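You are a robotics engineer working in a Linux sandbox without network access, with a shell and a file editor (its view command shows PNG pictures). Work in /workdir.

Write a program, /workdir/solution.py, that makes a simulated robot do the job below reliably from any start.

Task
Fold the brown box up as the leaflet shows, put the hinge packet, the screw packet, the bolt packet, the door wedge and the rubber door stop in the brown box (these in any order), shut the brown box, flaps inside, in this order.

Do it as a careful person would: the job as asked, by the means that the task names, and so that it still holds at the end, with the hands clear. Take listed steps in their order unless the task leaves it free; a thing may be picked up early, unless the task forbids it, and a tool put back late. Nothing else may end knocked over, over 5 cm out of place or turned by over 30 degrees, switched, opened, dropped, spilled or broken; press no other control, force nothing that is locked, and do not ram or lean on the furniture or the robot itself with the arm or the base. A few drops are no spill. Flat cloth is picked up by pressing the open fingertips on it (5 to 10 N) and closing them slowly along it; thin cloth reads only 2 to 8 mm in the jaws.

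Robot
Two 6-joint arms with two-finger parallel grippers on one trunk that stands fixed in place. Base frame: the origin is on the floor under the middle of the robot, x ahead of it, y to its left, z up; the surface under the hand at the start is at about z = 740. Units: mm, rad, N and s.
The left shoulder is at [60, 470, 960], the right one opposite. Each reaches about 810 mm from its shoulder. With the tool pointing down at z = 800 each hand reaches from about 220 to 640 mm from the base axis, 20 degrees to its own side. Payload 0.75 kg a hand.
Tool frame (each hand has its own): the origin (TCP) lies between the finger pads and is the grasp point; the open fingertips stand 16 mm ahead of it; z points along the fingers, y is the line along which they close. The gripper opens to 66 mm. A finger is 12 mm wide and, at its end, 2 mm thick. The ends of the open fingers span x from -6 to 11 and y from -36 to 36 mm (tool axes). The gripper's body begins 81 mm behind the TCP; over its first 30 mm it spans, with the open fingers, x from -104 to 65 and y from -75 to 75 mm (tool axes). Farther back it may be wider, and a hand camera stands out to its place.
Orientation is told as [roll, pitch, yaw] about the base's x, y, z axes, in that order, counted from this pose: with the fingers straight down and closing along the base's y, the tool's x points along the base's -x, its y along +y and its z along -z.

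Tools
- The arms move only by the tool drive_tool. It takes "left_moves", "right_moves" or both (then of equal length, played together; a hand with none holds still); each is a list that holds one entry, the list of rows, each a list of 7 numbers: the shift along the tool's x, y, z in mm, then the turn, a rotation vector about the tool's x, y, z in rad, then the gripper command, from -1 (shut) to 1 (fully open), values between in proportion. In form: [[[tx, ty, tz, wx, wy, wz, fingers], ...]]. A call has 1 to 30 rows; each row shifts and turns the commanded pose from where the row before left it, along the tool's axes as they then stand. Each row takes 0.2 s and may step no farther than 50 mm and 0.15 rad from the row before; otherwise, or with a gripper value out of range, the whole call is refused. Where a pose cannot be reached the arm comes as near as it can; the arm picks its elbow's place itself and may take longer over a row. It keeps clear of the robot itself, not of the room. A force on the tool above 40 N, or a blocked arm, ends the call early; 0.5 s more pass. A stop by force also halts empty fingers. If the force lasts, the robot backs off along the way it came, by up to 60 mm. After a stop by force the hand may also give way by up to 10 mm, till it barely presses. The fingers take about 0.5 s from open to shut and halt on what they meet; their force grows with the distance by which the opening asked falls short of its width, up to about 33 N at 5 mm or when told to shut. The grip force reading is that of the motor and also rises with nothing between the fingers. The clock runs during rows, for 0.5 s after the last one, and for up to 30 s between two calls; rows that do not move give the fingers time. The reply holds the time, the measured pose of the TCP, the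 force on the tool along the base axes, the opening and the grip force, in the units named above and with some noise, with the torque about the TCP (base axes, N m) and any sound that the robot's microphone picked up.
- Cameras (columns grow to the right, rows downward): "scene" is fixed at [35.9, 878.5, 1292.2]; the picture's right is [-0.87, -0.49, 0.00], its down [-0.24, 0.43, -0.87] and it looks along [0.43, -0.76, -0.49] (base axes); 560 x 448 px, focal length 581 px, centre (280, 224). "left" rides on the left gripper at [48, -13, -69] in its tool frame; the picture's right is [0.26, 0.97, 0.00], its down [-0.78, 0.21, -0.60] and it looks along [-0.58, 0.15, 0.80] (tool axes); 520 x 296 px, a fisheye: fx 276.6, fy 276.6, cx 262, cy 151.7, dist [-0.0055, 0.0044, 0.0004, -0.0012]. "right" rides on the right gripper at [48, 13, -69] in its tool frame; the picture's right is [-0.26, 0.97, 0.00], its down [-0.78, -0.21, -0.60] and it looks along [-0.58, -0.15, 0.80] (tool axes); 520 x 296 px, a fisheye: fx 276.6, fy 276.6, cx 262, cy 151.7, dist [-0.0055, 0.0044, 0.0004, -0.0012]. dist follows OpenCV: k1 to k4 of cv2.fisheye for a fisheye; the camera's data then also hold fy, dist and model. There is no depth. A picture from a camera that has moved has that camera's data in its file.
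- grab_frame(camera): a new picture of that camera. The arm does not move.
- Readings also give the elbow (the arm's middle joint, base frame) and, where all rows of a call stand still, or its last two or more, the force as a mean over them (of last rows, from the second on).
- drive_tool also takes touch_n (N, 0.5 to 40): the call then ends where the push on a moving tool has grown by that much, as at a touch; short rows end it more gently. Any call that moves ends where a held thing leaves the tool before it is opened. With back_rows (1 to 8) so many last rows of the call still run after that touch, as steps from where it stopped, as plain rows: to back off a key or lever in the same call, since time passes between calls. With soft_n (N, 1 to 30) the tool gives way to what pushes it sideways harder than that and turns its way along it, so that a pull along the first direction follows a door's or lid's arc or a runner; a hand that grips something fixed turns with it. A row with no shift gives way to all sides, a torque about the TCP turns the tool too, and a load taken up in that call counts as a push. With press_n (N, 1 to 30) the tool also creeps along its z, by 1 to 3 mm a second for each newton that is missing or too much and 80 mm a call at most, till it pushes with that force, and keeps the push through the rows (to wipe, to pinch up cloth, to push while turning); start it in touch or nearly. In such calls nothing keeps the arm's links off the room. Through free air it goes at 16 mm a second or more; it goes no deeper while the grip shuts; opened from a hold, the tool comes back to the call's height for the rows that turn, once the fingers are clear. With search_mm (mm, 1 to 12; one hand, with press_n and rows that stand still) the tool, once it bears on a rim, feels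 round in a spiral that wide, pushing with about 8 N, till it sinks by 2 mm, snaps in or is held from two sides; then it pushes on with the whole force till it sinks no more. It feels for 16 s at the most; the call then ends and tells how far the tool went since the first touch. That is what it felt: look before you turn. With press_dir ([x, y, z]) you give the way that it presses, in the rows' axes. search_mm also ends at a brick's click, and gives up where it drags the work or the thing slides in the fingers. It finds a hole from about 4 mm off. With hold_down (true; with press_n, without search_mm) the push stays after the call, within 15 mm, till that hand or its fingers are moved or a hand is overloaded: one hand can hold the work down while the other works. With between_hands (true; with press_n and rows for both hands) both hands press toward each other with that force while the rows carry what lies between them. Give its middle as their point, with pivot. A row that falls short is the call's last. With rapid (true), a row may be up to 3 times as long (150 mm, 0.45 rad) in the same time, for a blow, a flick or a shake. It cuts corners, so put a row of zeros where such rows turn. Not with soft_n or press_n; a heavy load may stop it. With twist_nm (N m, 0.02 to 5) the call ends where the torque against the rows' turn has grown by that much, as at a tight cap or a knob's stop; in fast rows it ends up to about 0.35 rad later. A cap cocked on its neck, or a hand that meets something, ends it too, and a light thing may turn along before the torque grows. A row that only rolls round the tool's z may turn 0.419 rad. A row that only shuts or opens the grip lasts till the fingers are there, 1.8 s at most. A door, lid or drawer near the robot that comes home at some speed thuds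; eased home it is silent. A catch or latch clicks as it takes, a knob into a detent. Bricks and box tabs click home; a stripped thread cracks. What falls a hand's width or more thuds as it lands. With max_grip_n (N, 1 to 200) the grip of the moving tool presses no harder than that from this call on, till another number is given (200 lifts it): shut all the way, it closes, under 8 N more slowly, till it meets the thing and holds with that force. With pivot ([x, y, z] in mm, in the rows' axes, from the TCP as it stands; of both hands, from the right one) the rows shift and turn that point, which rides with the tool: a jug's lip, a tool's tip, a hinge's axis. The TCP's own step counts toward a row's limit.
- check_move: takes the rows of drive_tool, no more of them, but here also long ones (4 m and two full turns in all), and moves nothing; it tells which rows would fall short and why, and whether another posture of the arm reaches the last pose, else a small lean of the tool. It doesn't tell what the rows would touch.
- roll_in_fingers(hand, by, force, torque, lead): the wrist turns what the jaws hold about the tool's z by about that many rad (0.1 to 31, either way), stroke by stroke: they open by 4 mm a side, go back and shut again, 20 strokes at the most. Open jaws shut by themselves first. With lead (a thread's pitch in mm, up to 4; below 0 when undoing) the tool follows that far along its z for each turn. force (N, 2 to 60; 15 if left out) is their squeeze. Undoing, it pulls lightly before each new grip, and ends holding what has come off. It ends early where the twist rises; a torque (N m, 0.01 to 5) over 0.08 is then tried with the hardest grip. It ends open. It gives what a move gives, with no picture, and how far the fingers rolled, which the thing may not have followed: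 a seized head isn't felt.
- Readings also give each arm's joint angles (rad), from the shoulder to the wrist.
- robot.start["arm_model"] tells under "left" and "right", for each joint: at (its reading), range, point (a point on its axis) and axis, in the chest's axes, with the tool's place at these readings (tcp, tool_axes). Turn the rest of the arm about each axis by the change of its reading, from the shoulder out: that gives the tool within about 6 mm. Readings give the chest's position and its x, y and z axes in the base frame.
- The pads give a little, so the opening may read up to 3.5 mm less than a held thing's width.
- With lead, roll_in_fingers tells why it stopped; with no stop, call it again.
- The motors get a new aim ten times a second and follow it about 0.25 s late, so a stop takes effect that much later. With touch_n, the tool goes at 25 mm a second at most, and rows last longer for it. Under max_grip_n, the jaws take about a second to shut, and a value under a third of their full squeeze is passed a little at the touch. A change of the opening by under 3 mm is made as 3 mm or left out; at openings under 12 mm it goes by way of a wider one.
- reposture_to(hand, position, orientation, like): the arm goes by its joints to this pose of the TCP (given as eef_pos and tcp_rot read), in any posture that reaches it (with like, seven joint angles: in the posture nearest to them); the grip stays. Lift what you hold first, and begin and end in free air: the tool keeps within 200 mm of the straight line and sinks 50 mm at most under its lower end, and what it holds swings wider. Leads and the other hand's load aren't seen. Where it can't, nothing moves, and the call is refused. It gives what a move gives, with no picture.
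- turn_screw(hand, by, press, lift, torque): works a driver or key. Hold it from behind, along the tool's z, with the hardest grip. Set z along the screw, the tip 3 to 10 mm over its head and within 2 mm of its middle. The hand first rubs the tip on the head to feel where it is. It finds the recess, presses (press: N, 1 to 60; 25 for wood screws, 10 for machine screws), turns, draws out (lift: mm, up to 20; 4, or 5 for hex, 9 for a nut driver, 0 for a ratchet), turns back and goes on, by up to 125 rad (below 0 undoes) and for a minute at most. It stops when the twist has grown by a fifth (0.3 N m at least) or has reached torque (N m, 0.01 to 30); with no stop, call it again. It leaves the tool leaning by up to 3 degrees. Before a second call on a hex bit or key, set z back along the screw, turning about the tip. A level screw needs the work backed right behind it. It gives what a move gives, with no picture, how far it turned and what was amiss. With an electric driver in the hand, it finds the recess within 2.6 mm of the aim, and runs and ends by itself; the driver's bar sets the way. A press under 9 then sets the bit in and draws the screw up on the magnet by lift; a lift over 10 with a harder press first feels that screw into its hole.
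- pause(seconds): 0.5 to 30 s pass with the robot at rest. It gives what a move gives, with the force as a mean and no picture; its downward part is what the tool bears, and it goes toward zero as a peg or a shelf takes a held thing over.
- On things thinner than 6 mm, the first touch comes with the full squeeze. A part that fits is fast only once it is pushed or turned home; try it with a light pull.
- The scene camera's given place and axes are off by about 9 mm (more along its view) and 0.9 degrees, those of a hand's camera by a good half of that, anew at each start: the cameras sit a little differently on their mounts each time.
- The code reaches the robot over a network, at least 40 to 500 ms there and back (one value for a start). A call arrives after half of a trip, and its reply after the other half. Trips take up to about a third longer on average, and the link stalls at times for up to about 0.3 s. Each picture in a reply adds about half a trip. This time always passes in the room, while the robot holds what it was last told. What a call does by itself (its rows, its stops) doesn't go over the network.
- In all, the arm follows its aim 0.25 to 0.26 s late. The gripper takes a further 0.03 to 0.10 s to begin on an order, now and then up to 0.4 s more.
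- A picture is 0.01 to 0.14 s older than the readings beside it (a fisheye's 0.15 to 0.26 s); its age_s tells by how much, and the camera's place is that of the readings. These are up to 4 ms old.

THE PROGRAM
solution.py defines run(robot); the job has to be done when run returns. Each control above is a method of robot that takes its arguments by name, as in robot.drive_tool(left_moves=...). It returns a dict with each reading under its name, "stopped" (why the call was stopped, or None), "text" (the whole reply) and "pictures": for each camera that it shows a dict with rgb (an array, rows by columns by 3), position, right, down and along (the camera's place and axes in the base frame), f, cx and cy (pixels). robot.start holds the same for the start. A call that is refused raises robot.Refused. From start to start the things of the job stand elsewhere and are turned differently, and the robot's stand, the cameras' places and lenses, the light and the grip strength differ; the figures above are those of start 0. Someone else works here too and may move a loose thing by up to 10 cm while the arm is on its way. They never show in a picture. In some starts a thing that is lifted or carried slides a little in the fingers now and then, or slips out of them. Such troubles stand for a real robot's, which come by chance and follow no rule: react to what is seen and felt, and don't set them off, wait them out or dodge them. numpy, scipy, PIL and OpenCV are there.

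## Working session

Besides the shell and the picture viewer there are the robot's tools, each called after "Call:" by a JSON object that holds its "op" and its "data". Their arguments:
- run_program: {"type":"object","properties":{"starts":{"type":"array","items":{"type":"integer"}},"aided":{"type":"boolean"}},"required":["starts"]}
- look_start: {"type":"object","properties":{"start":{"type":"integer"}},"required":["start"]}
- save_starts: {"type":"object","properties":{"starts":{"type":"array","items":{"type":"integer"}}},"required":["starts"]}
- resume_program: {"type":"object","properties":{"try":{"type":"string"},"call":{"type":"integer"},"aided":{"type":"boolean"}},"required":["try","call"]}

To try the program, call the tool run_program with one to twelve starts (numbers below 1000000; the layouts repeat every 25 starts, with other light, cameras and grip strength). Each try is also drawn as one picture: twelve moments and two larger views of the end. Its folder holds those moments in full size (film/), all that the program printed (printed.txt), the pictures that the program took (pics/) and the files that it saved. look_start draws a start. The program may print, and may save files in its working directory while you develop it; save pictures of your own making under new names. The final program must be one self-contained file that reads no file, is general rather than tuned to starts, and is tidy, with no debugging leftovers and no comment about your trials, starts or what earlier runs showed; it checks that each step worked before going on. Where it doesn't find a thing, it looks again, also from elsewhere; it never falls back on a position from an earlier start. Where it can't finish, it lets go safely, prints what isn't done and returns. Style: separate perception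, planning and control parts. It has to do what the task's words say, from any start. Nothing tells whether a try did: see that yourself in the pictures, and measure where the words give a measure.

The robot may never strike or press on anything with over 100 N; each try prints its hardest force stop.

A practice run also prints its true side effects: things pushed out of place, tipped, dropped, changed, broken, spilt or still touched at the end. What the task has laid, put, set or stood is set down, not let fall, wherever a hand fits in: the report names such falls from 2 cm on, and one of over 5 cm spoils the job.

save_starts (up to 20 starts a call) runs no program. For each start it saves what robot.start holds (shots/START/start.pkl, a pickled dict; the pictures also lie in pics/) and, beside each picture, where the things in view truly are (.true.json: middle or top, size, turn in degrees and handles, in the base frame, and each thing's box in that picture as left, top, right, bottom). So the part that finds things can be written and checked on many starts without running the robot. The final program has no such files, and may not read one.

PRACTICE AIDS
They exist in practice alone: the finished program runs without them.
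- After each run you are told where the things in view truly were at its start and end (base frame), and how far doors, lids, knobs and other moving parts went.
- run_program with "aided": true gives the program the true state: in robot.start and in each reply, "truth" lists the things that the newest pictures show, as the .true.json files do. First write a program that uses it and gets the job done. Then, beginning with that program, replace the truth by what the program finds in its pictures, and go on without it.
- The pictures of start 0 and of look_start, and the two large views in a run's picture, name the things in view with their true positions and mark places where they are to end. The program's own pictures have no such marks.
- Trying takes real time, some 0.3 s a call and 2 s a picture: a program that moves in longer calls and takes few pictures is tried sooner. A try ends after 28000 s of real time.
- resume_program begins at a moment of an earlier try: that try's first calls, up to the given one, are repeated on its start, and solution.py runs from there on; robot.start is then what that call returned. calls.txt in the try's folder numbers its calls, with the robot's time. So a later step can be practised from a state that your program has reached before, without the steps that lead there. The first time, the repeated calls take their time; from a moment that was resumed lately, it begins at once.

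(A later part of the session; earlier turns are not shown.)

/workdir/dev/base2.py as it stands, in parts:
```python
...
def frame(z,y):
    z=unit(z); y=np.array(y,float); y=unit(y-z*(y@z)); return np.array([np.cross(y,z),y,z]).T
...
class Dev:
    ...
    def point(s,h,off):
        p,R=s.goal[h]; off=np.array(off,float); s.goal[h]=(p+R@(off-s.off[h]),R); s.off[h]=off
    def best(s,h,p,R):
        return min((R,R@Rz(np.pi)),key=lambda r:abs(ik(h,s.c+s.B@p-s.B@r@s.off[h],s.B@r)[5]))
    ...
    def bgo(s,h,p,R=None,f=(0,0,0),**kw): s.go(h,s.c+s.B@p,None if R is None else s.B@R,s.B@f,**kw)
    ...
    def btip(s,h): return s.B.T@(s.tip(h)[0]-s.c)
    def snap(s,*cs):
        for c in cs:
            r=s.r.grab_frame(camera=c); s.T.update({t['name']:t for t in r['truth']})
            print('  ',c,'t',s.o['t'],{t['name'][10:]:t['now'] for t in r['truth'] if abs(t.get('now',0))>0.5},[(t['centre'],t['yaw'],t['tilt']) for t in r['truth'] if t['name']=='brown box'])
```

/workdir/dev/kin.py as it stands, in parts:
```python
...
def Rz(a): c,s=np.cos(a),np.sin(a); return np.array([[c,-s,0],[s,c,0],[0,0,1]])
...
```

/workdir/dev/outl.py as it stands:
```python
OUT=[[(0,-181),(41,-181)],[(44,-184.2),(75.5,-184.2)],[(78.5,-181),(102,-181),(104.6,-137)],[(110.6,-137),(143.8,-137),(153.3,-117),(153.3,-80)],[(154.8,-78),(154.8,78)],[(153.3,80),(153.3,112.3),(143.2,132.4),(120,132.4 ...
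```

View /workdir/v/a.png

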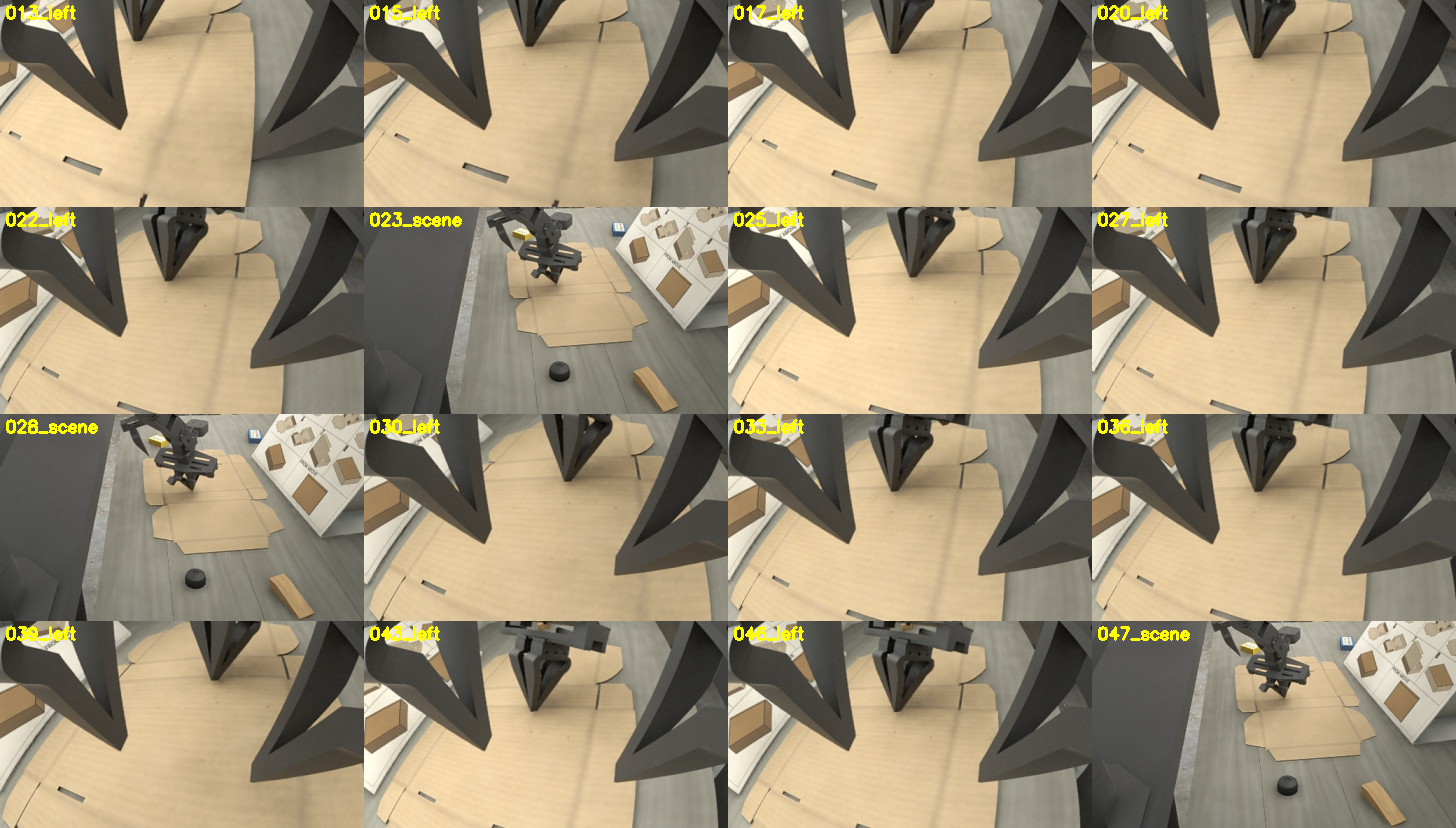

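```bash
cd /workdir; ls; ls dev runs; cat dev/kin.py; cat dev/base2.py; cat dev/e4.py
```

```text
dev
mont.py
pics
runs
shots
show.py
solution.py
start0
v
dev:
a1.py
a2.py
a3.py
a4.py
a5.py
a6.py
base0.py
base1.py
base2.py
e1.py
e2.py
e3.py
e4.py
e5.py
e6.py
fits.pkl
kin.py
outl.py
tex.png
vis0.py

runs:
003_start0
004_start0
004_start12
004_start5
005_start12
006_start12
007_start12
008_start12
009_start12
010_start12
011_start12
import numpy as np
from scipy.spatial.transform import Rotation as Rot
R0=np.diag([-1.,1,-1])
def rpy2R(r): return Rot.from_euler('xyz',r).as_matrix()@R0
def R2rpy(R): return Rot.from_matrix(R@R0).as_euler('xyz')
def Rx(a): c,s=np.cos(a),np.sin(a); return np.array([[1,0,0],[0,c,-s],[0,s,c]])
def Ry(a): c,s=np.cos(a),np.sin(a); return np.array([[c,0,s],[0,1,0],[-s,0,c]])
def Rz(a): c,s=np.cos(a),np.sin(a); return np.array([[c,-s,0],[s,c,0],[0,0,1]])
SGN={'left':-1.,'right':1.}
SH={'left':np.array([60.,470,960]),'right':np.array([60.,-470,960])}
LO=np.array([-3.054,-1.815,0.035,-3.054,-1.8326,-3.054]); HI=np.array([3.054,1.2217,3.1067,3.054,2.199,3.054])
def q6(o,h): q=o[h+'_joint angles']; return np.array([q[0],q[1],q[3],q[4],q[5],q[6]])
def fk(h,q,full=False):
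    s=SGN[h]
    A=Rz(s*q[0]); B=A@Ry(q[1]); e=SH[h]+B@np.array([59.55,0,300]); C=B@Ry(q[2])
    w=e+C[:,2]*300; D=C@Rz(s*q[3]); E=D@Ry(q[4]); F=E@Rz(s*q[5]); p=w+F[:,2]*199.8
    if full: return p,F,np.array([SH[h],SH[h],e,w,w,w]),np.array([s*A[:,2],A[:,1],B[:,1],s*C[:,2],D[:,1],s*E[:,2]])
    return p,F
def jac(h,q):
    p,F,P,A=fk(h,q,True)
    return np.vstack([np.cross(A,p-P).T,A.T])
def ik(h,p,R,flip=False):
    s=SGN[h]; w=np.asarray(p)-R[:,2]*199.8-SH[h]
    az=np.arctan2(w[1],w[0]); r=np.hypot(w[0],w[1]); d=np.linalg.norm(w); a=np.hypot(59.55,300); off=np.arctan2(59.55,300)
    c=(d*d-a*a-300**2)/(2*a*300)
    if abs(c)>1: return None
    el=np.arccos(c); q1=np.arctan2(r,w[2])-np.arctan2(300*np.sin(el),a+300*np.cos(el))-off; q2=el+off
    M=(Rz(az)@Ry(q1+q2)).T@R
    b=np.arccos(np.clip(M[2,2],-1,1)); u=np.arctan2(M[1,2],M[0,2]); v=np.arctan2(M[2,1],-M[2,0])
    if flip: b=-b; u=(u+2*np.pi)%(2*np.pi)-np.pi; v=(v+2*np.pi)%(2*np.pi)-np.pi
    return np.array([s*az,q1,q2,s*u,b,s*v])
def reach(h,p,R): return np.linalg.norm(np.asarray(p)-R[:,2]*199.8-SH[h])
import cv2, pickle, time, os, json
np.set_printoptions(precision=1,suppress=True,linewidth=200)
def pose(o,h): return np.array(o[h+'_eef_pos'],float), rpy2R(o[h+'_tcp_rot'])
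def unit(v): v=np.array(v,float); return v/np.linalg.norm(v)
def frame(z,y):
    z=unit(z); y=np.array(y,float); y=unit(y-z*(y@z)); return np.array([np.cross(y,z),y,z]).T
def grav(h,q):
    p,R,P,A=fk(h,q,True); e=P[2]; w=P[3]
    m=[(1.0,(P[1]+e)/2+ (e-P[1])*.2,1),(0.8,(e+w)/2,2),(0.9,w+R[:,2]*80,5)]
    t=np.zeros(6)
    for mm,c,k in m:
        for j in range(k+1): t[j]+=np.dot(np.cross((c-P[j])/1000,[0,0,-9.81*mm]),A[j])
    return t
CAL={'left':(np.radians([-1,.76,-1.33,1.87,1.21,-.15]),np.radians([0,-.06,.31,-.04,.03,0])),'right':(np.radians([-.69,-.94,-.26,3.,.07,1.92]),np.radians([0,.02,.21,1.46,.84,0]))}
KP=np.array([76,165,200,50,42,20.]); FR=np.array([6,12,8,2,2,4])/1000; BIAS=np.array([0,-4,0,0,-3,0])/1000
class Dev:
    def __init__(s,robot):
        s.r=robot; s.o=robot.start; s.cmd={h:pose(s.o,h) for h in SGN}; s.g={h:1.0 if s.o[h+'_width']>30 else -1. for h in SGN}
        s.off={h:np.array([0,0,16.]) for h in SGN}; s.keys=set(s.o)
        s.goal={h:s.tip(h) for h in SGN}; s.T={}; s.f={h:np.zeros(3) for h in SGN}; s.fr={h:np.zeros(6) for h in SGN}
    def point(s,h,off):
        p,R=s.goal[h]; off=np.array(off,float); s.goal[h]=(p+R@(off-s.off[h]),R); s.off[h]=off
    def best(s,h,p,R):
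        return min((R,R@Rz(np.pi)),key=lambda r:abs(ik(h,s.c+s.B@p-s.B@r@s.off[h],s.B@r)[5]))
    def dq(s,h,q): return CAL[h][0]+CAL[h][1]*grav(h,q)
    def tip(s,h):
        q=ik(h,*pose(s.o,h)); p,R=fk(h,q+s.dq(h,q)); return p+R@s.off[h],R
    def joints(s,h,p,R):
        q=ik(h,p-R@s.off[h],R)
        assert q is not None,(h,p,reach(h,p-R@s.off[h],R))
        return q-s.dq(h,q)
    def path(s,h,W,g=None,step=35,rstep=0.13,**kw):
        if g is not None: s.g[h]=g
        rows=[]; pc,Rc=s.cmd[h]; p0,Ra=s.goal[h]; f0=s.f[h]; qp=s.joints(h,p0,Ra)
        for p1,Rb,f1 in W:
            f1=np.array(f1,float)
            p1=np.array(p1,float); rv=Rot.from_matrix(Ra.T@Rb).as_rotvec(); n=max(1,int(np.ceil(max(np.linalg.norm(p1-p0)/step,np.linalg.norm(rv)/rstep,np.linalg.norm(f1-f0)/4))))
            for k in range(1,n+1):
                pt,Rt=p0+(p1-p0)*k/n,Ra@Rot.from_rotvec(rv*k/n).as_matrix(); q=s.joints(h,pt,Rt); f=f0+(f1-f0)*k/n
                s.fr[h]=np.clip(s.fr[h]+(q-qp)*1.5,-FR,FR); qp=q
                tau=jac(h,q).T@np.r_[f,np.cross(Rt@s.off[h],f)/1000]*1; tau=(jac(h,q)[:3].T@f+jac(h,q)[3:].T@np.cross(Rt@s.off[h],f))/1000
                p,R=fk(h,q+tau/KP+s.fr[h]*.8+BIAS)
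                rows.append([*map(float,Rc.T@(p-pc)),*map(float,Rot.from_matrix(Rc.T@R).as_rotvec()),s.g[h]]); pc,Rc=p,R
            p0,Ra,f0=p1,Rb,f1
        s.f[h]=f0
        for i in range(0,len(rows),30):
            s.o=s.r.drive_tool(**{h+'_moves':[rows[i:i+30]]},**kw)
            if s.o['stopped']: break
        s.cmd[h]=(pc,Rc); s.goal[h]=(p0,Ra)
        if s.o['stopped'] or any('short' in k for k in s.o):
            print('STOP',str(s.o['stopped'])[:150]); s.cmd[h]=pose(s.o,h); s.goal[h]=s.tip(h)
        snd=[(k,str(v)[:150]) for k,v in s.o.items() if k not in s.keys and 'allow' not in k]
        print(h[0],'t',s.o['t'],'goal',s.B.T@(p0-s.c),'at',s.B.T@(s.tip(h)[0]-s.c),'F',s.B.T@s.o[h+'_contact_force'],'w',s.o[h+'_width'],*snd)
    def go(s,h,p,R=None,f=(0,0,0),**kw): s.path(h,[(p,s.goal[h][1] if R is None else R,f)],**kw)
    def bgo(s,h,p,R=None,f=(0,0,0),**kw): s.go(h,s.c+s.B@p,None if R is None else s.B@R,s.B@f,**kw)
    def bpath(s,h,W,**kw): s.path(h,[(s.c+s.B@p,s.B@R,s.B@f) for p,R,f in W],**kw)
    def btip(s,h): return s.B.T@(s.tip(h)[0]-s.c)
    def snap(s,*cs):
        for c in cs:
            r=s.r.grab_frame(camera=c); s.T.update({t['name']:t for t in r['truth']})
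            print('  ',c,'t',s.o['t'],{t['name'][10:]:t['now'] for t in r['truth'] if abs(t.get('now',0))>0.5},[(t['centre'],t['yaw'],t['tilt']) for t in r['truth'] if t['name']=='brown box'])
def run(robot):
    d=Dev(robot); d.c=np.array([431.3,67.2,740]); d.B=Rz(np.radians(-177.77))
    Rr=frame(d.B.T@[.3,.45,-1],d.B.T@[-1,.6,0])
    d.bgo('right',[30,65,60],Rr,g=-1); d.bgo('right',[30,65,20]); d.bgo('right',[30,65,9],step=4); d.bgo('right',[30,65,9],f=[0,0,-22])
    h='left'
    Rl=d.best(h,[160,-30,20],frame([-.3,0.1,-1],[1,0,0])); d.point(h,[0,33*np.sign(Rl[0,1]),16])
    d.bgo(h,[163,-40,120],Rl,g=1); d.bgo(h,[163,-40,15]); d.bgo(h,[163,-40,0],f=[0,0,-1],step=4); 
    d.bgo(h,[153,-40,0],f=[-2,0,-1],step=3); d.bgo(h,[153,-40,0],f=[-9,0,-1],step=3); d.snap('left')
    for a,f in ((10,8),(20,6),(35,3),(60,0)):
        a=np.radians(a); d.bgo(h,[106.5+46*np.cos(a),-40,46*np.sin(a)],f=[-f*np.cos(a),0,-f*np.sin(a)+2],step=3); d.snap('left')
    d.snap('scene')
    d.bgo(h,[106.5,-40,40],step=5); d.snap('left'); d.bgo(h,[135,-40,50],step=8); d.snap('left','scene')
    d.bgo(h,[85,-40,35],step=5); d.snap('left'); d.bgo(h,[135,-40,50],step=8); d.snap('left')
    robot.pause(seconds=20); d.snap('left')
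    d.bgo(h,[100,-40,35],step=5);d.bgo(h,[70,-40,25],step=5); d.snap('left'); d.bgo(h,[100,-40,60],step=8); d.bgo(h,[135,-40,70],step=8); d.snap('left')
    robot.pause(seconds=20); d.snap('left','scene')
    print('\n'*2000)
```

```bash
cd /workdir; cat show.py mont.py; cat dev/vis0.py; cat dev/a2.py
```

```text
import sys,glob,os
from mont import *
# show.py [run] [first:last] [cols] [scale]
runs=sorted(glob.glob('/workdir/runs/*')); R=runs[-1] if len(sys.argv)<2 or sys.argv[1]=='-' else [r for r in runs if sys.argv[1] in r][-1]
fs=sorted(glob.glob(R+'/pics/*.png'),key=lambda f:(int(os.path.basename(f).split('_')[0]),f))
if len(sys.argv)>2: fs=eval('fs['+sys.argv[2]+']') if ':' in sys.argv[2] else [f for f in fs if any(k in os.path.basename(f) for k in sys.argv[2].split(','))]
cols=int(sys.argv[3]) if len(sys.argv)>3 else 4; sc=float(sys.argv[4]) if len(sys.argv)>4 else 1
ims=[]
for f in fs:
    im=cv2.imread(f)
    if 'scene' in f: im=im[120:416,20:540] if not os.environ.get('FULL') else im
    else: im=im[::-1,::-1]
    im=cv2.resize(((im/255.)**.8*255).astype(np.uint8),None,fx=sc,fy=sc,interpolation=cv2.INTER_CUBIC if sc>1 else cv2.INTER_AREA); cv2.putText(im,os.path.basename(f)[:-4],(5,18),0,.55,(0,255,255),2); ims.append(im)
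cv2.imwrite('/workdir/v/a.png',mont(ims,cols)); print(R,len(fs))
import cv2, numpy as np, pickle,sys
def mont(ims, cols):
    h=max(i.shape[0] for i in ims); w=max(i.shape[1] for i in ims)
    rows=(len(ims)+cols-1)//cols
    M=np.zeros((rows*h,cols*w,3),np.uint8)
    for k,i in enumerate(ims):
        r,c=divmod(k,cols); M[r*h:r*h+i.shape[0],c*w:c*w+i.shape[1]]=i
    return M
import numpy as np, cv2, pickle, sys
from kin import *
from scipy.optimize import least_squares
from scipy.ndimage import map_coordinates, gaussian_filter
def campose(c):
    R=np.array([c['right'],c['down'],c['along']],float).T; u,_,v=np.linalg.svd(R); return np.array(c['position'],float),u@v
def proj(c,X):
    if c.get('model')=='fisheye':
        r=np.hypot(X[...,0],X[...,1])+1e-9; th=np.arctan2(r,X[...,2]); k=c['dist']; t2=th*th
        td=th*(1+t2*(k[0]+t2*(k[1]+t2*(k[2]+t2*k[3]))))
        return np.stack([c['cx']+c['f']*td*X[...,0]/r,c['cy']+c['f']*td*X[...,1]/r],-1)
    return np.stack([c['cx']+c['f']*X[...,0]/X[...,2],c['cy']+c['f']*X[...,1]/X[...,2]],-1)
def truebox(things):
    """box pose from all pivots"""
    loc={'right back ear':(131.2,78.3),'right lid wing':(102,206.3),'lid':(0,129.6),'back wall':(0,81.55),'right side':(106.55,0),'wall top':(0,-129.6),'front wall':(0,-81.55),'inner wall':(0,-136.3),'lid flap':(0,282.7),'left front ear':(-131.2,-78.2),'right front ear':(131.2,-78.2),'left side':(-106.55,0),'left back ear':(-131.2,78.3),'left lid wing':(-102,206.3)}
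    A=[];Bp=[]
    for t in things:
        n=t['name'].replace('brown box ','')
        if n in loc: A.append(loc[n]);Bp.append(t['pivot'][:2])
        if t['name']=='brown box': A.append((0,0));Bp.append(t['centre'][:2])
    A=np.array(A);Bp=np.array(Bp);a=A-A.mean(0);b=Bp-Bp.mean(0)
    th=np.arctan2(np.sum(a[:,0]*b[:,1]-a[:,1]*b[:,0]),np.sum(a*b)); R=Rz(th)
    return np.r_[Bp.mean(0)-R[:2,:2]@A.mean(0),740.],R
def rectify(c,p,R,bp,bR,res=0.5,ext=(-180,180,-210,345),z=3.0):
    xs=np.arange(ext[0],ext[1],res); ys=np.arange(ext[3],ext[2],-res); X,Y=np.meshgrid(xs,ys)
    P=np.stack([X,Y,np.full_like(X,z)],-1)@bR.T+bp
    uv=proj(c,(P-p)@R).astype(np.float32)
    return cv2.remap(c['rgb'],uv[...,0],uv[...,1],cv2.INTER_CUBIC)
from vis0 import *
sys.path.insert(0,'/workdir'); from mont import mont
from scipy.ndimage import distance_transform_edt as edt
def sample(poly,step=4,closed=False,margin=2):
    P=[];N=[]
    for a,b in zip(poly[:-1],poly[1:]):
        a=np.array(a,float);b=np.array(b,float);L=np.linalg.norm(b-a)
        if L<2*margin+1: continue
        t=(b-a)/L; n=max(1,int((L-2*margin)/step))
        for s in (np.arange(n)+.5)/n*(L-2*margin)+margin: P.append(a+t*s);N.append([t[1],-t[0]])
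    return np.array(P),np.array(N)
def model(OUT):
    P=[];N=[]
    for poly in OUT:
        p,n=sample(poly); P+= [p,p*[-1,1]]; N+=[n,n*[-1,1]]
    return np.vstack(P),np.vstack(N)
OUT=[[(0,-181),(45,-181),(45,-183.5),(83,-183.5),(83,-181),(103,-181),(103,-137)],[(109,-137),(144,-137),(154,-127),(155,-78),(155,78),(154,120),(144,132),(122,132)],[(120,140),(132,158),(139,185),(139,255),(102,275)],[(100,283),(88,322),(0,322)]]
if len(sys.argv)>1: exec(open('outl.py').read())
P2,N2=model(OUT); P3=np.c_[P2,np.full(len(P2),2.8)]; N3=np.c_[N2,np.zeros(len(P2))]
CRE=[[(0,-81.55),(100,-81.55)],[(0,81.55),(100,81.55)],[(106.55,-72),(106.55,72)],[(0,129.6),(96,129.6)],[(0,282.7),(94,282.7)],[(102,140),(102,268)],[(0,-133),(96,-133)]]
Q2,M2=model(CRE); Q3=np.c_[Q2,np.full(len(Q2),2.8)]; M3=np.c_[M2,np.zeros(len(Q2))]
def chan(rgb):
    f=gaussian_filter(rgb.astype(float),(0.7,0.7,0))+3
    return np.log(f[...,0]/f[...,2]), np.log(f.mean(2)), f
def fit(c,bp,bR,iters=(40,25,15,8,5,3,3)):
    p0,Rc=campose(c); br,lum,f=chan(c['rgb']); H,W=br.shape
    card=np.percentile(lum[br>np.percentile(br,85)],50)
    x=np.zeros(6); dk=edt(lum>card-1.05)
    def cam(x): return p0+x[:3],Rot.from_rotvec(x[3:]).as_matrix()@Rc
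    def pr(x,P):
        p,R=cam(x); return proj(c,(P@bR.T+bp-p)@R)
    for rad in iters:
        S=[]
        for P,N,kind in ((P3,N3,0),(Q3,M3,1)):
            if kind and rad>5: continue
            uv=pr(x,P); T=np.cross(N,[0,0,1]); t=pr(x,P+T*.5)-uv; t/=np.linalg.norm(t,axis=1)[:,None]; n=np.c_[t[:,1],-t[:,0]]
            dn=np.sum(n*(pr(x,P+N*.5)-uv),1)*2; n*=np.sign(dn)[:,None]; dn=abs(dn)
            s=np.arange(-rad,rad+.01,.25)
            def prof(im,off): 
                g=uv[:,None]+n[:,None]*(s[None]+np.reshape(off,(-1,1)))[...,None]; return map_coordinates(im,[g[...,1],g[...,0]],order=1,mode='nearest')
            if kind==0:
                d=(f[...,0]-f[...,2])/np.exp(card); r=prof(d,-1.)-prof(d,1.); thr=0.1
            else: r=(prof(lum,-4*dn)+prof(lum,4*dn))/2-(prof(lum,0)+prof(lum,-dn)+prof(lum,dn))/3; thr=0.03
            r=r*(prof(dk,0)>(3 if kind==0 else 6*dn[:,None]))
            k=np.argmax(r,1); best=r[np.arange(len(k)),k]; e=uv+n*s[k][:,None]
            ok=(best>thr)&(e[:,0]>4)&(e[:,0]<W-5)&(e[:,1]>4)&(e[:,1]<H-5)&(k>0)&(k<len(s)-1)
            S.append((P[ok],e[ok],n[ok],np.full(ok.sum(),1. if kind==0 else .6)))
        P,e,n,w=[np.concatenate(z) for z in zip(*S)]
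        if len(P)<20: return None
        res=lambda x:np.r_[w*np.sum((pr(x,P)-e)*n,1)/max(.4,rad/8),x[:3]/(10 if rad>10 else 100),x[3:]/(.05 if rad>10 else .5)]
        sol=least_squares(res,x,loss='cauchy',x_scale=[1,1,1,.003,.003,.003]); x=sol.x
    r=res(x)[:-6]*.4
    return cam(x),np.median(abs(r)),len(P),np.linalg.inv(sol.jac.T@sol.jac)
if __name__=='__main__':
  acc=0;wt=0;out=[]
  for run in ['004_start0','004_start12','004_start5']:
    L=pickle.load(open(f'/workdir/runs/{run}/log.pkl','rb'))
    th=L[0][1]['truth']+sum([e[4]['truth'] for e in L if e[0]=='snap'],[])
    bp,bR=truebox({t['name']:t for t in th}.values())
    for e in L:
        if e[0]=='snap' and e[1]!='scene':
            c=e[4]['pictures'][e[1]]; r=fit(c,bp,bR)
            if r is None: continue
            (p,R),med,n,C=r; p0,Rc=campose(c)
            out.append(dict(run=run,h=e[1],o=e[3],cmd=e[2],p=p,R=R,med=med,n=n,C=C,p0=p0,R0=Rc))
            if med>0.45 or n<100: continue
            im=rectify(c,p,R,bp,bR,res=.4,z=2.8).astype(float); m=(im.mean(2)>0.5*np.percentile(im.mean(2),85)); m=cv2.erode(cv2.morphologyEx(m.astype(np.uint8),cv2.MORPH_CLOSE,np.ones((21,21))),np.ones((15,15)))
            X,Y=np.meshgrid(np.arange(-180,180,.4),np.arange(345,-210,-.4)); D=np.stack([X,Y,0*X],-1)@bR.T+bp-p; dd=np.linalg.norm(D,axis=2)
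            w=m*(abs(D[...,2])/dd)**4*(250/dd)**4
            acc=acc+im/np.percentile(im.mean(2),85)*w[...,None]; wt=wt+w
    print(run,np.round([o['med'] for o in out if o['run']==run],2))
  pickle.dump(out,open('fits.pkl','wb'))
  im=np.clip(acc/(wt[...,None]+1e-9)*170,0,255).astype(np.uint8)[:,:,::-1].copy(); cv2.imwrite('tex.png',im)
```

```bash
cd /workdir; ls start0 start0/pics pics v; cat runs/011_start12/printed.txt | grep -v '^$' | cut -c1-260; cat shots/0/pics/000_scene.true.json | head -c 5000
```

```text
pics:

start0:
pics

start0/pics:
000_left.json
000_left.png
000_right.json
000_right.png
000_scene.json
000_scene.png

v:
a.png
m0.png
m1.png
s0.png
r t 2.6 goal [30. 65. 60.] at [30.1 66.6 64.3] F [-0.7 -0.5  2. ] w 0.0
r t 3.7 goal [30. 65. 20.] at [28.9 65.6 23.3] F [-0.6 -2.4  2.1] w 0.0
r t 5.1 goal [30. 65.  9.] at [30.  67.5  9.4] F [4.5 5.3 3.8] w 0.0
r t 7.0 goal [30. 65.  9.] at [29.7 67.6  9.2] F [ 0.4  1.  30.9] w 0.0
l t 10.3 goal [163. -40. 120.] at [163.1 -40.5 121.2] F [-0.4  1.7  3.1] w 66.0
l t 11.6 goal [163. -40.  15.] at [161.9 -39.8  16.8] F [-1.1  1.   1.8] w 66.0
l t 13.1 goal [163. -40.   0.] at [162.5 -40.    0.6] F [-0.6  1.5  3.3] w 66.0
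l t 14.6 goal [153. -40.   0.] at [154.  -40.9  -0.3] F [ 6.4 -5.5  4.6] w 66.0
l t 15.7 goal [153. -40.   0.] at [153.2 -41.5  -0. ] F [12.8 -3.4  1.8] w 66.0
   left t 15.7 {} [([432.0, 67.0, 741.0], -178.0, 0)]
l t 17.3 goal [151.8 -40.    8. ] at [130.5 -46.3  12. ] F [-0.1 -0.8 -3.5] w 66.0
   left t 17.3 {'right side': 1.7} [([433.0, 67.0, 741.0], -178.0, 0)]
l t 18.9 goal [149.7 -40.   15.7] at [130.8 -44.8  19.8] F [-1.4  2.6 -3. ] w 66.0
   left t 18.9 {'right side': 1.7} [([433.0, 67.0, 741.0], -178.0, 0)]
l t 20.9 goal [144.2 -40.   26.4] at [133.4 -45.6  26.9] F [ 0.1 -0.7 -4.3] w 66.0
   left t 20.9 {'right side': 1.7} [([433.0, 67.0, 741.0], -178.0, 0)]
l t 23.2 goal [129.5 -40.   39.8] at [128.1 -38.1  42.5] F [ 0.8  0.9 -4.6] w 66.0
   left t 23.2 {'right side': 1.7} [([433.0, 67.0, 741.0], -178.0, 0)]
   scene t 23.2 {'right side': 1.7} [([433.0, 67.0, 741.0], -178.0, 0)]
l t 25.7 goal [106.5 -40.   40. ] at [106.6 -41.7  40.4] F [ 3.8 -4.5  2.3] w 66.0
   left t 25.7 {'right side': 1.7} [([433.0, 67.0, 741.0], -178.0, 0)]
l t 27.4 goal [135. -40.  50.] at [133.6 -40.7  49.9] F [-3.2  5.5 -2.7] w 66.0
   left t 27.4 {'right side': 1.7} [([433.0, 67.0, 741.0], -178.0, 0)]
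   scene t 27.4 {'right side': 1.7} [([433.0, 67.0, 741.0], -178.0, 0)]
l t 30.9 goal [ 85. -40.  35.] at [ 83.5 -39.7  35.6] F [ 2.9 -5.   2.2] w 66.0
   left t 30.9 {'right side': 1.7} [([433.0, 67.0, 741.0], -178.0, 0)]
l t 33.3 goal [135. -40.  50.] at [132.  -38.7  50.1] F [-3.3  4.6 -3.7] w 66.0
   left t 33.3 {'right side': 1.7} [([433.0, 67.0, 741.0], -178.0, 0)]
   left t 33.3 {'right side': 1.7} [([433.0, 67.0, 741.0], -178.0, 0)]
l t 56.8 goal [100. -40.  35.] at [ 99.2 -40.9  35.2] F [ 3.9 -3.4  1.3] w 66.0
l t 58.9 goal [ 70. -40.  25.] at [ 69.8 -38.4  25.2] F [ 3.8 -5.4  2.2] w 66.0
   left t 58.9 {'right side': 1.7} [([433.0, 67.0, 741.0], -178.0, 0)]
l t 61.0 goal [100. -40.  60.] at [ 99.1 -40.2  58.1] F [-3.5  4.9 -2.5] w 66.0
l t 62.8 goal [135. -40.  70.] at [133.3 -38.5  69.5] F [-3.3  5.9 -3. ] w 66.0
   left t 62.8 {'right side': 1.7} [([433.0, 67.0, 741.0], -178.0, 0)]
   left t 62.8 {'right side': 1.6} [([433.0, 67.0, 741.0], -178.0, 0)]
   scene t 62.8 {'right side': 1.6} [([433.0, 67.0, 741.0], -178.0, 0)]
{"time_s": 0.0, "things": [{"name": "brown box", "centre": [407.0, 149.0, 741.0], "size": [213.0, 163.0, 3.0], "yaw": -158.0, "tilt": 0, "foot_top_z": [740.0, 743.0], "box": [224, 233, 361, 297]}, {"name": "hinge packet", "centre": [522.0, 496.0, 749.0], "size": [84.0, 44.0, 19.0], "yaw": -24.0, "tilt": 0, "foot_top_z": [740.0, 759.0], "box": [68, 336, 126, 397]}, {"name": "brown box inside", "top": [408.0, 147.0, 743.0], "size": [186.0, 126.0], "yaw": -158.0}, {"name": "screw packet", "centre": [566.0, 350.0, 750.0], "size": [56.0, 40.0, 20.0], "yaw": 66.0, "tilt": 0, "foot_top_z": [740.0, 760.0], "box": [121, 277, 167, 313]}, {"name": "bolt packet", "centre": [383.0, 396.0, 749.0], "size": [80.0, 32.0, 19.0], "yaw": 146.0, "tilt": 0, "foot_top_z":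 [740.0, 759.0], "box": [205, 327, 250, 382]}, {"name": "door wedge", "centre": [301.0, -199.0, 750.0], "size": [84.0, 30.0, 20.0], "yaw": 104.0, "tilt": 0, "foot_top_z": [740.0, 760.0], "box": [412, 176, 430, 204]}, {"name": "rubber door stop", "centre": [459.0, -302.0, 750.0], "size": [38.0, 38.0, 20.0], "yaw": -62.0, "tilt": 0, "foot_top_z": [740.0, 760.0], "box": [359, 151, 376, 164]}, {"name": "brown box right back ear", "centre": [325.0, 3.0, 741.0], "handles": [[337.0, -15.0, 741.0]], "moves": "turns", "axis": [-0.93, -0.37, 0.0], "pivot": [314.0, 27.0, 741.0], "now": 0.0, "shut_open": [90.0, 0.0], "box": [363, 226, 387, 243]}, {"name": "brown box right lid wing", "centre": [373.0, -90.0, 741.0], "handles": [[365.0, -106.0, 741.0]], "moves": "turns", "axis": [-0.37, 0.93, 0.0], "pivot": [389.0, -81.0, 741.0], "now": 0.0, "shut_open": [90.0, 0.0], "box": [359, 191, 380, 226]}, {"name": "brown box lid", "centre": [484.0, -43.0, 741.0], "moves": "turns", "axis": [-0.93, -0.37, 0.0], "pivot": [455.0, 28.0, 741.0], "now": 0.0, "shut_open": [90.0, 0.0], "box": [250, 184, 360, 226]}, {"name": "brown box back wall", "centre": [446.0, 50.0, 741.0], "moves": "turns", "axis": [-0.93, -0.37, 0.0], "pivot": [438.0, 73.0, 741.0], "now": -0.0, "shut_open": [90.0, 0.0], "box": [243, 220, 361, 240]}, {"name": "brown box right side", "centre": [286.0, 100.0, 741.0], "moves": "turns", "axis": [-0.37, 0.93, 0.0], "pivot": [308.0, 109.0, 741.0], "now": 0.0, "shut_open": [90.0, 0.0], "box": [360, 241, 391, 298]}, {"name": "brown box wall top", "centre": [358.0, 272.0, 741.0], "moves": "turns", "axis": [0.93, 0.37, 0.0], "pivot": [359.0, 269.0, 741.0], "now": -0.0, "shut_open": [90.0, 0.0], "box": [219, 305, 358, 319]}, {"name": "brown box front wall", "centre": [368.0, 247.0, 741.0], "moves":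 "turns", "axis": [0.93, 0.37, 0.0], "pivot": [377.0, 224.0, 741.0], "now": -0.0, "shut_open": [90.0, 0.0], "box": [217, 286, 361, 317]}, {"name": "brown box inner wall", "centre": [348.0, 297.0, 741.0], "handles": [[342.0, 312.0, 741.0]], "moves": "turns", "axis": [0.93, 0.37, 0.0], "pivot": [357.0, 275.0, 741.0], "now": -0.0, "shut_open": [90.0, 0.0], "box": [214, 308, 358, 341]}, {"name": "brown box lid flap", "centre": [519.0, -132.0, 741.0], "handles": [[524.0, -144.0, 741.0]], "moves": "turns", "axis": [-0.93, -0.37, 0.0], "pivot": [512.0, -114.0, 741.0], "now": 0.0, "shut_open": [90.0, 0.0], "box": [265, 177, 357, 189]}]}
```

View /workdir/start0/pics/000_scene.png

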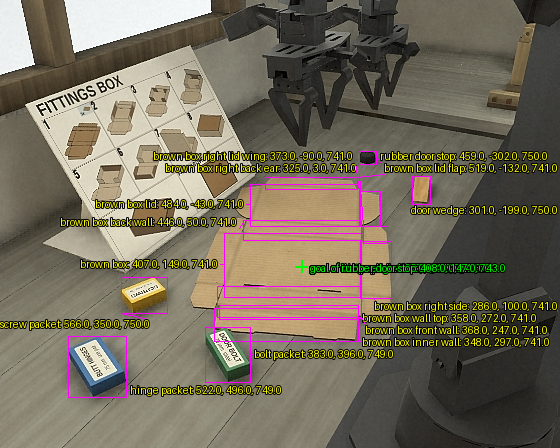

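View /workdir/dev/tex.png

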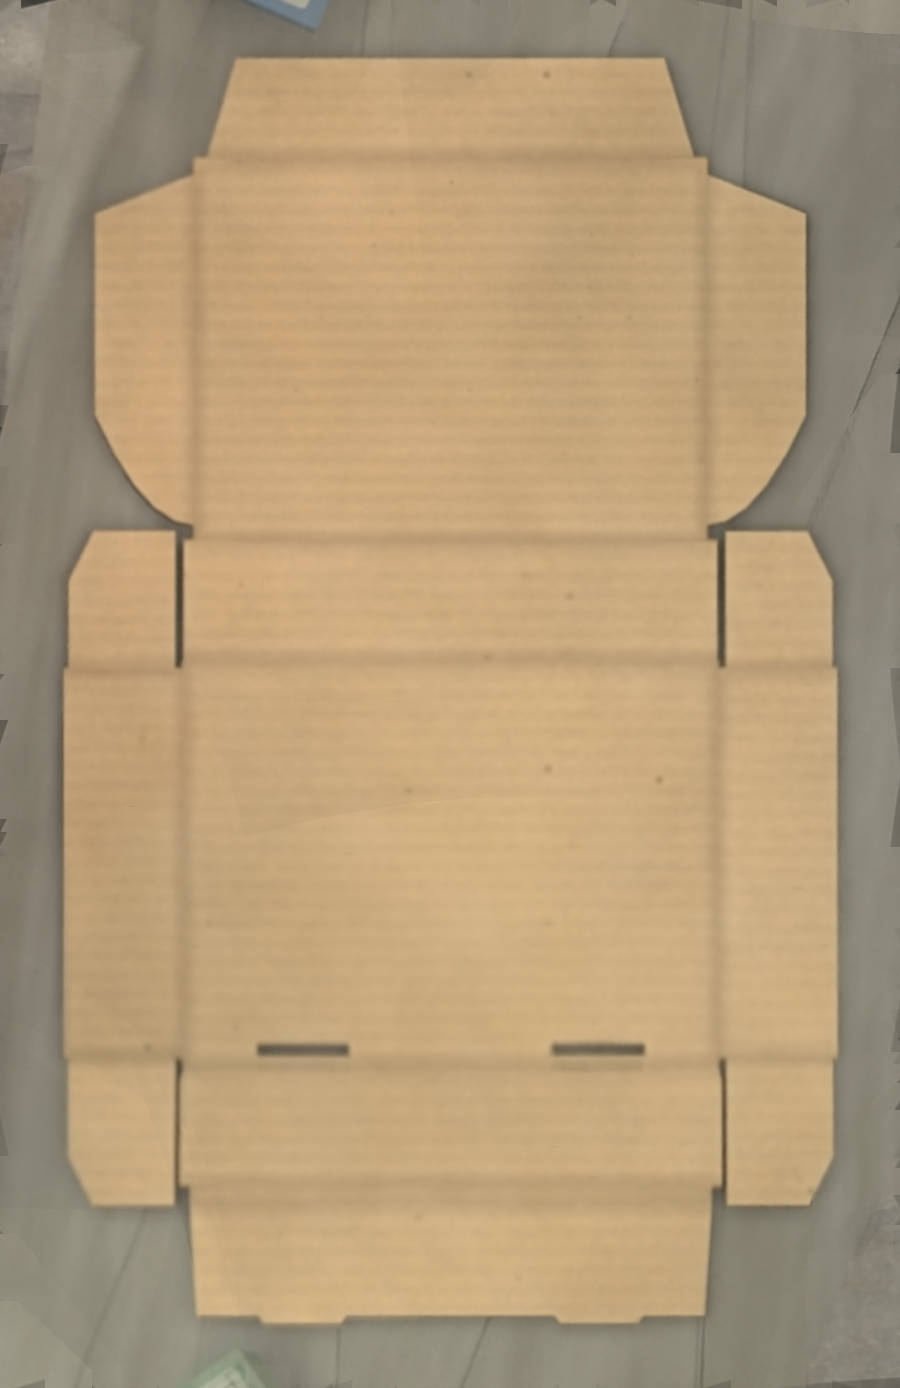

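```bash
cd /workdir; cat > dev/e7.py <<'E'
def run(robot):
    d=Dev(robot); d.c=np.array([431.3,67.2,740]); d.B=Rz(np.radians(-177.77))
    Rr=frame(d.B.T@[.3,.45,-1],d.B.T@[-1,.6,0])
    d.bgo('right',[30,65,60],Rr,g=-1); d.bgo('right',[30,65,20]); d.bgo('right',[30,65,9],step=4); d.bgo('right',[30,65,9],f=[0,0,-22])
    h='left'
    Rl=d.best(h,[160,-30,20],frame([-.3,0.0,-1],[1,0,0])); d.point(h,[0,33*np.sign(Rl[0,1]),16])
    for rep in range(2):
        d.bgo(h,[163,-40,60],Rl,g=1); d.bgo(h,[163,-40,15]); d.bgo(h,[163,-40,0],f=[0,0,-2],step=4); 
        d.bgo(h,[154,-40,0],f=[-3,0,-1],step=3); d.bgo(h,[154,-40,0],f=[-7,0,-1],step=3); d.snap('left')
        for z in (0,1.5,3,4.5,6,8,11,15,20):
            x=106.5+np.sqrt(47.5**2-z*z)
            d.bgo(h,[x,-40,z],f=[-7,0,0],step=3); d.snap('left')
            if d.btip(h)[0]<x-8: break
        d.bgo(h,[150,-40,40]); d.snap('left')
    d.bgo(h,[150,-40,100])
    Rl=d.best(h,[0,-190,20],frame([0,.7,-1],[0,1,0])); d.point(h,[0,-33*np.sign(Rl[1,1]),16])
    for rep in range(2):
        d.bgo(h,[0,-190,80],Rl,g=1); d.bgo(h,[0,-190,15]); d.bgo(h,[0,-190,1],f=[0,0,-2],step=4); 
        d.bgo(h,[0,-181,1],f=[0,3,-1],step=3); d.bgo(h,[0,-181,1],f=[0,7,-1],step=3); d.snap('left')
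        for z in (1,2.5,4,6,8,11,15,20,30,40):
            y=-106-np.sqrt(75**2-z*z)
            d.bgo(h,[0,y,z],f=[0,7-z/8,0],step=3); d.snap('left')
            if d.btip(h)[1]>y+10: break
        d.bgo(h,[0,-200,50]); d.snap('left')
    print('\n'*2000)
E
cat dev/kin.py dev/base2.py dev/e7.py > solution.py
```

```text
(no output)
```

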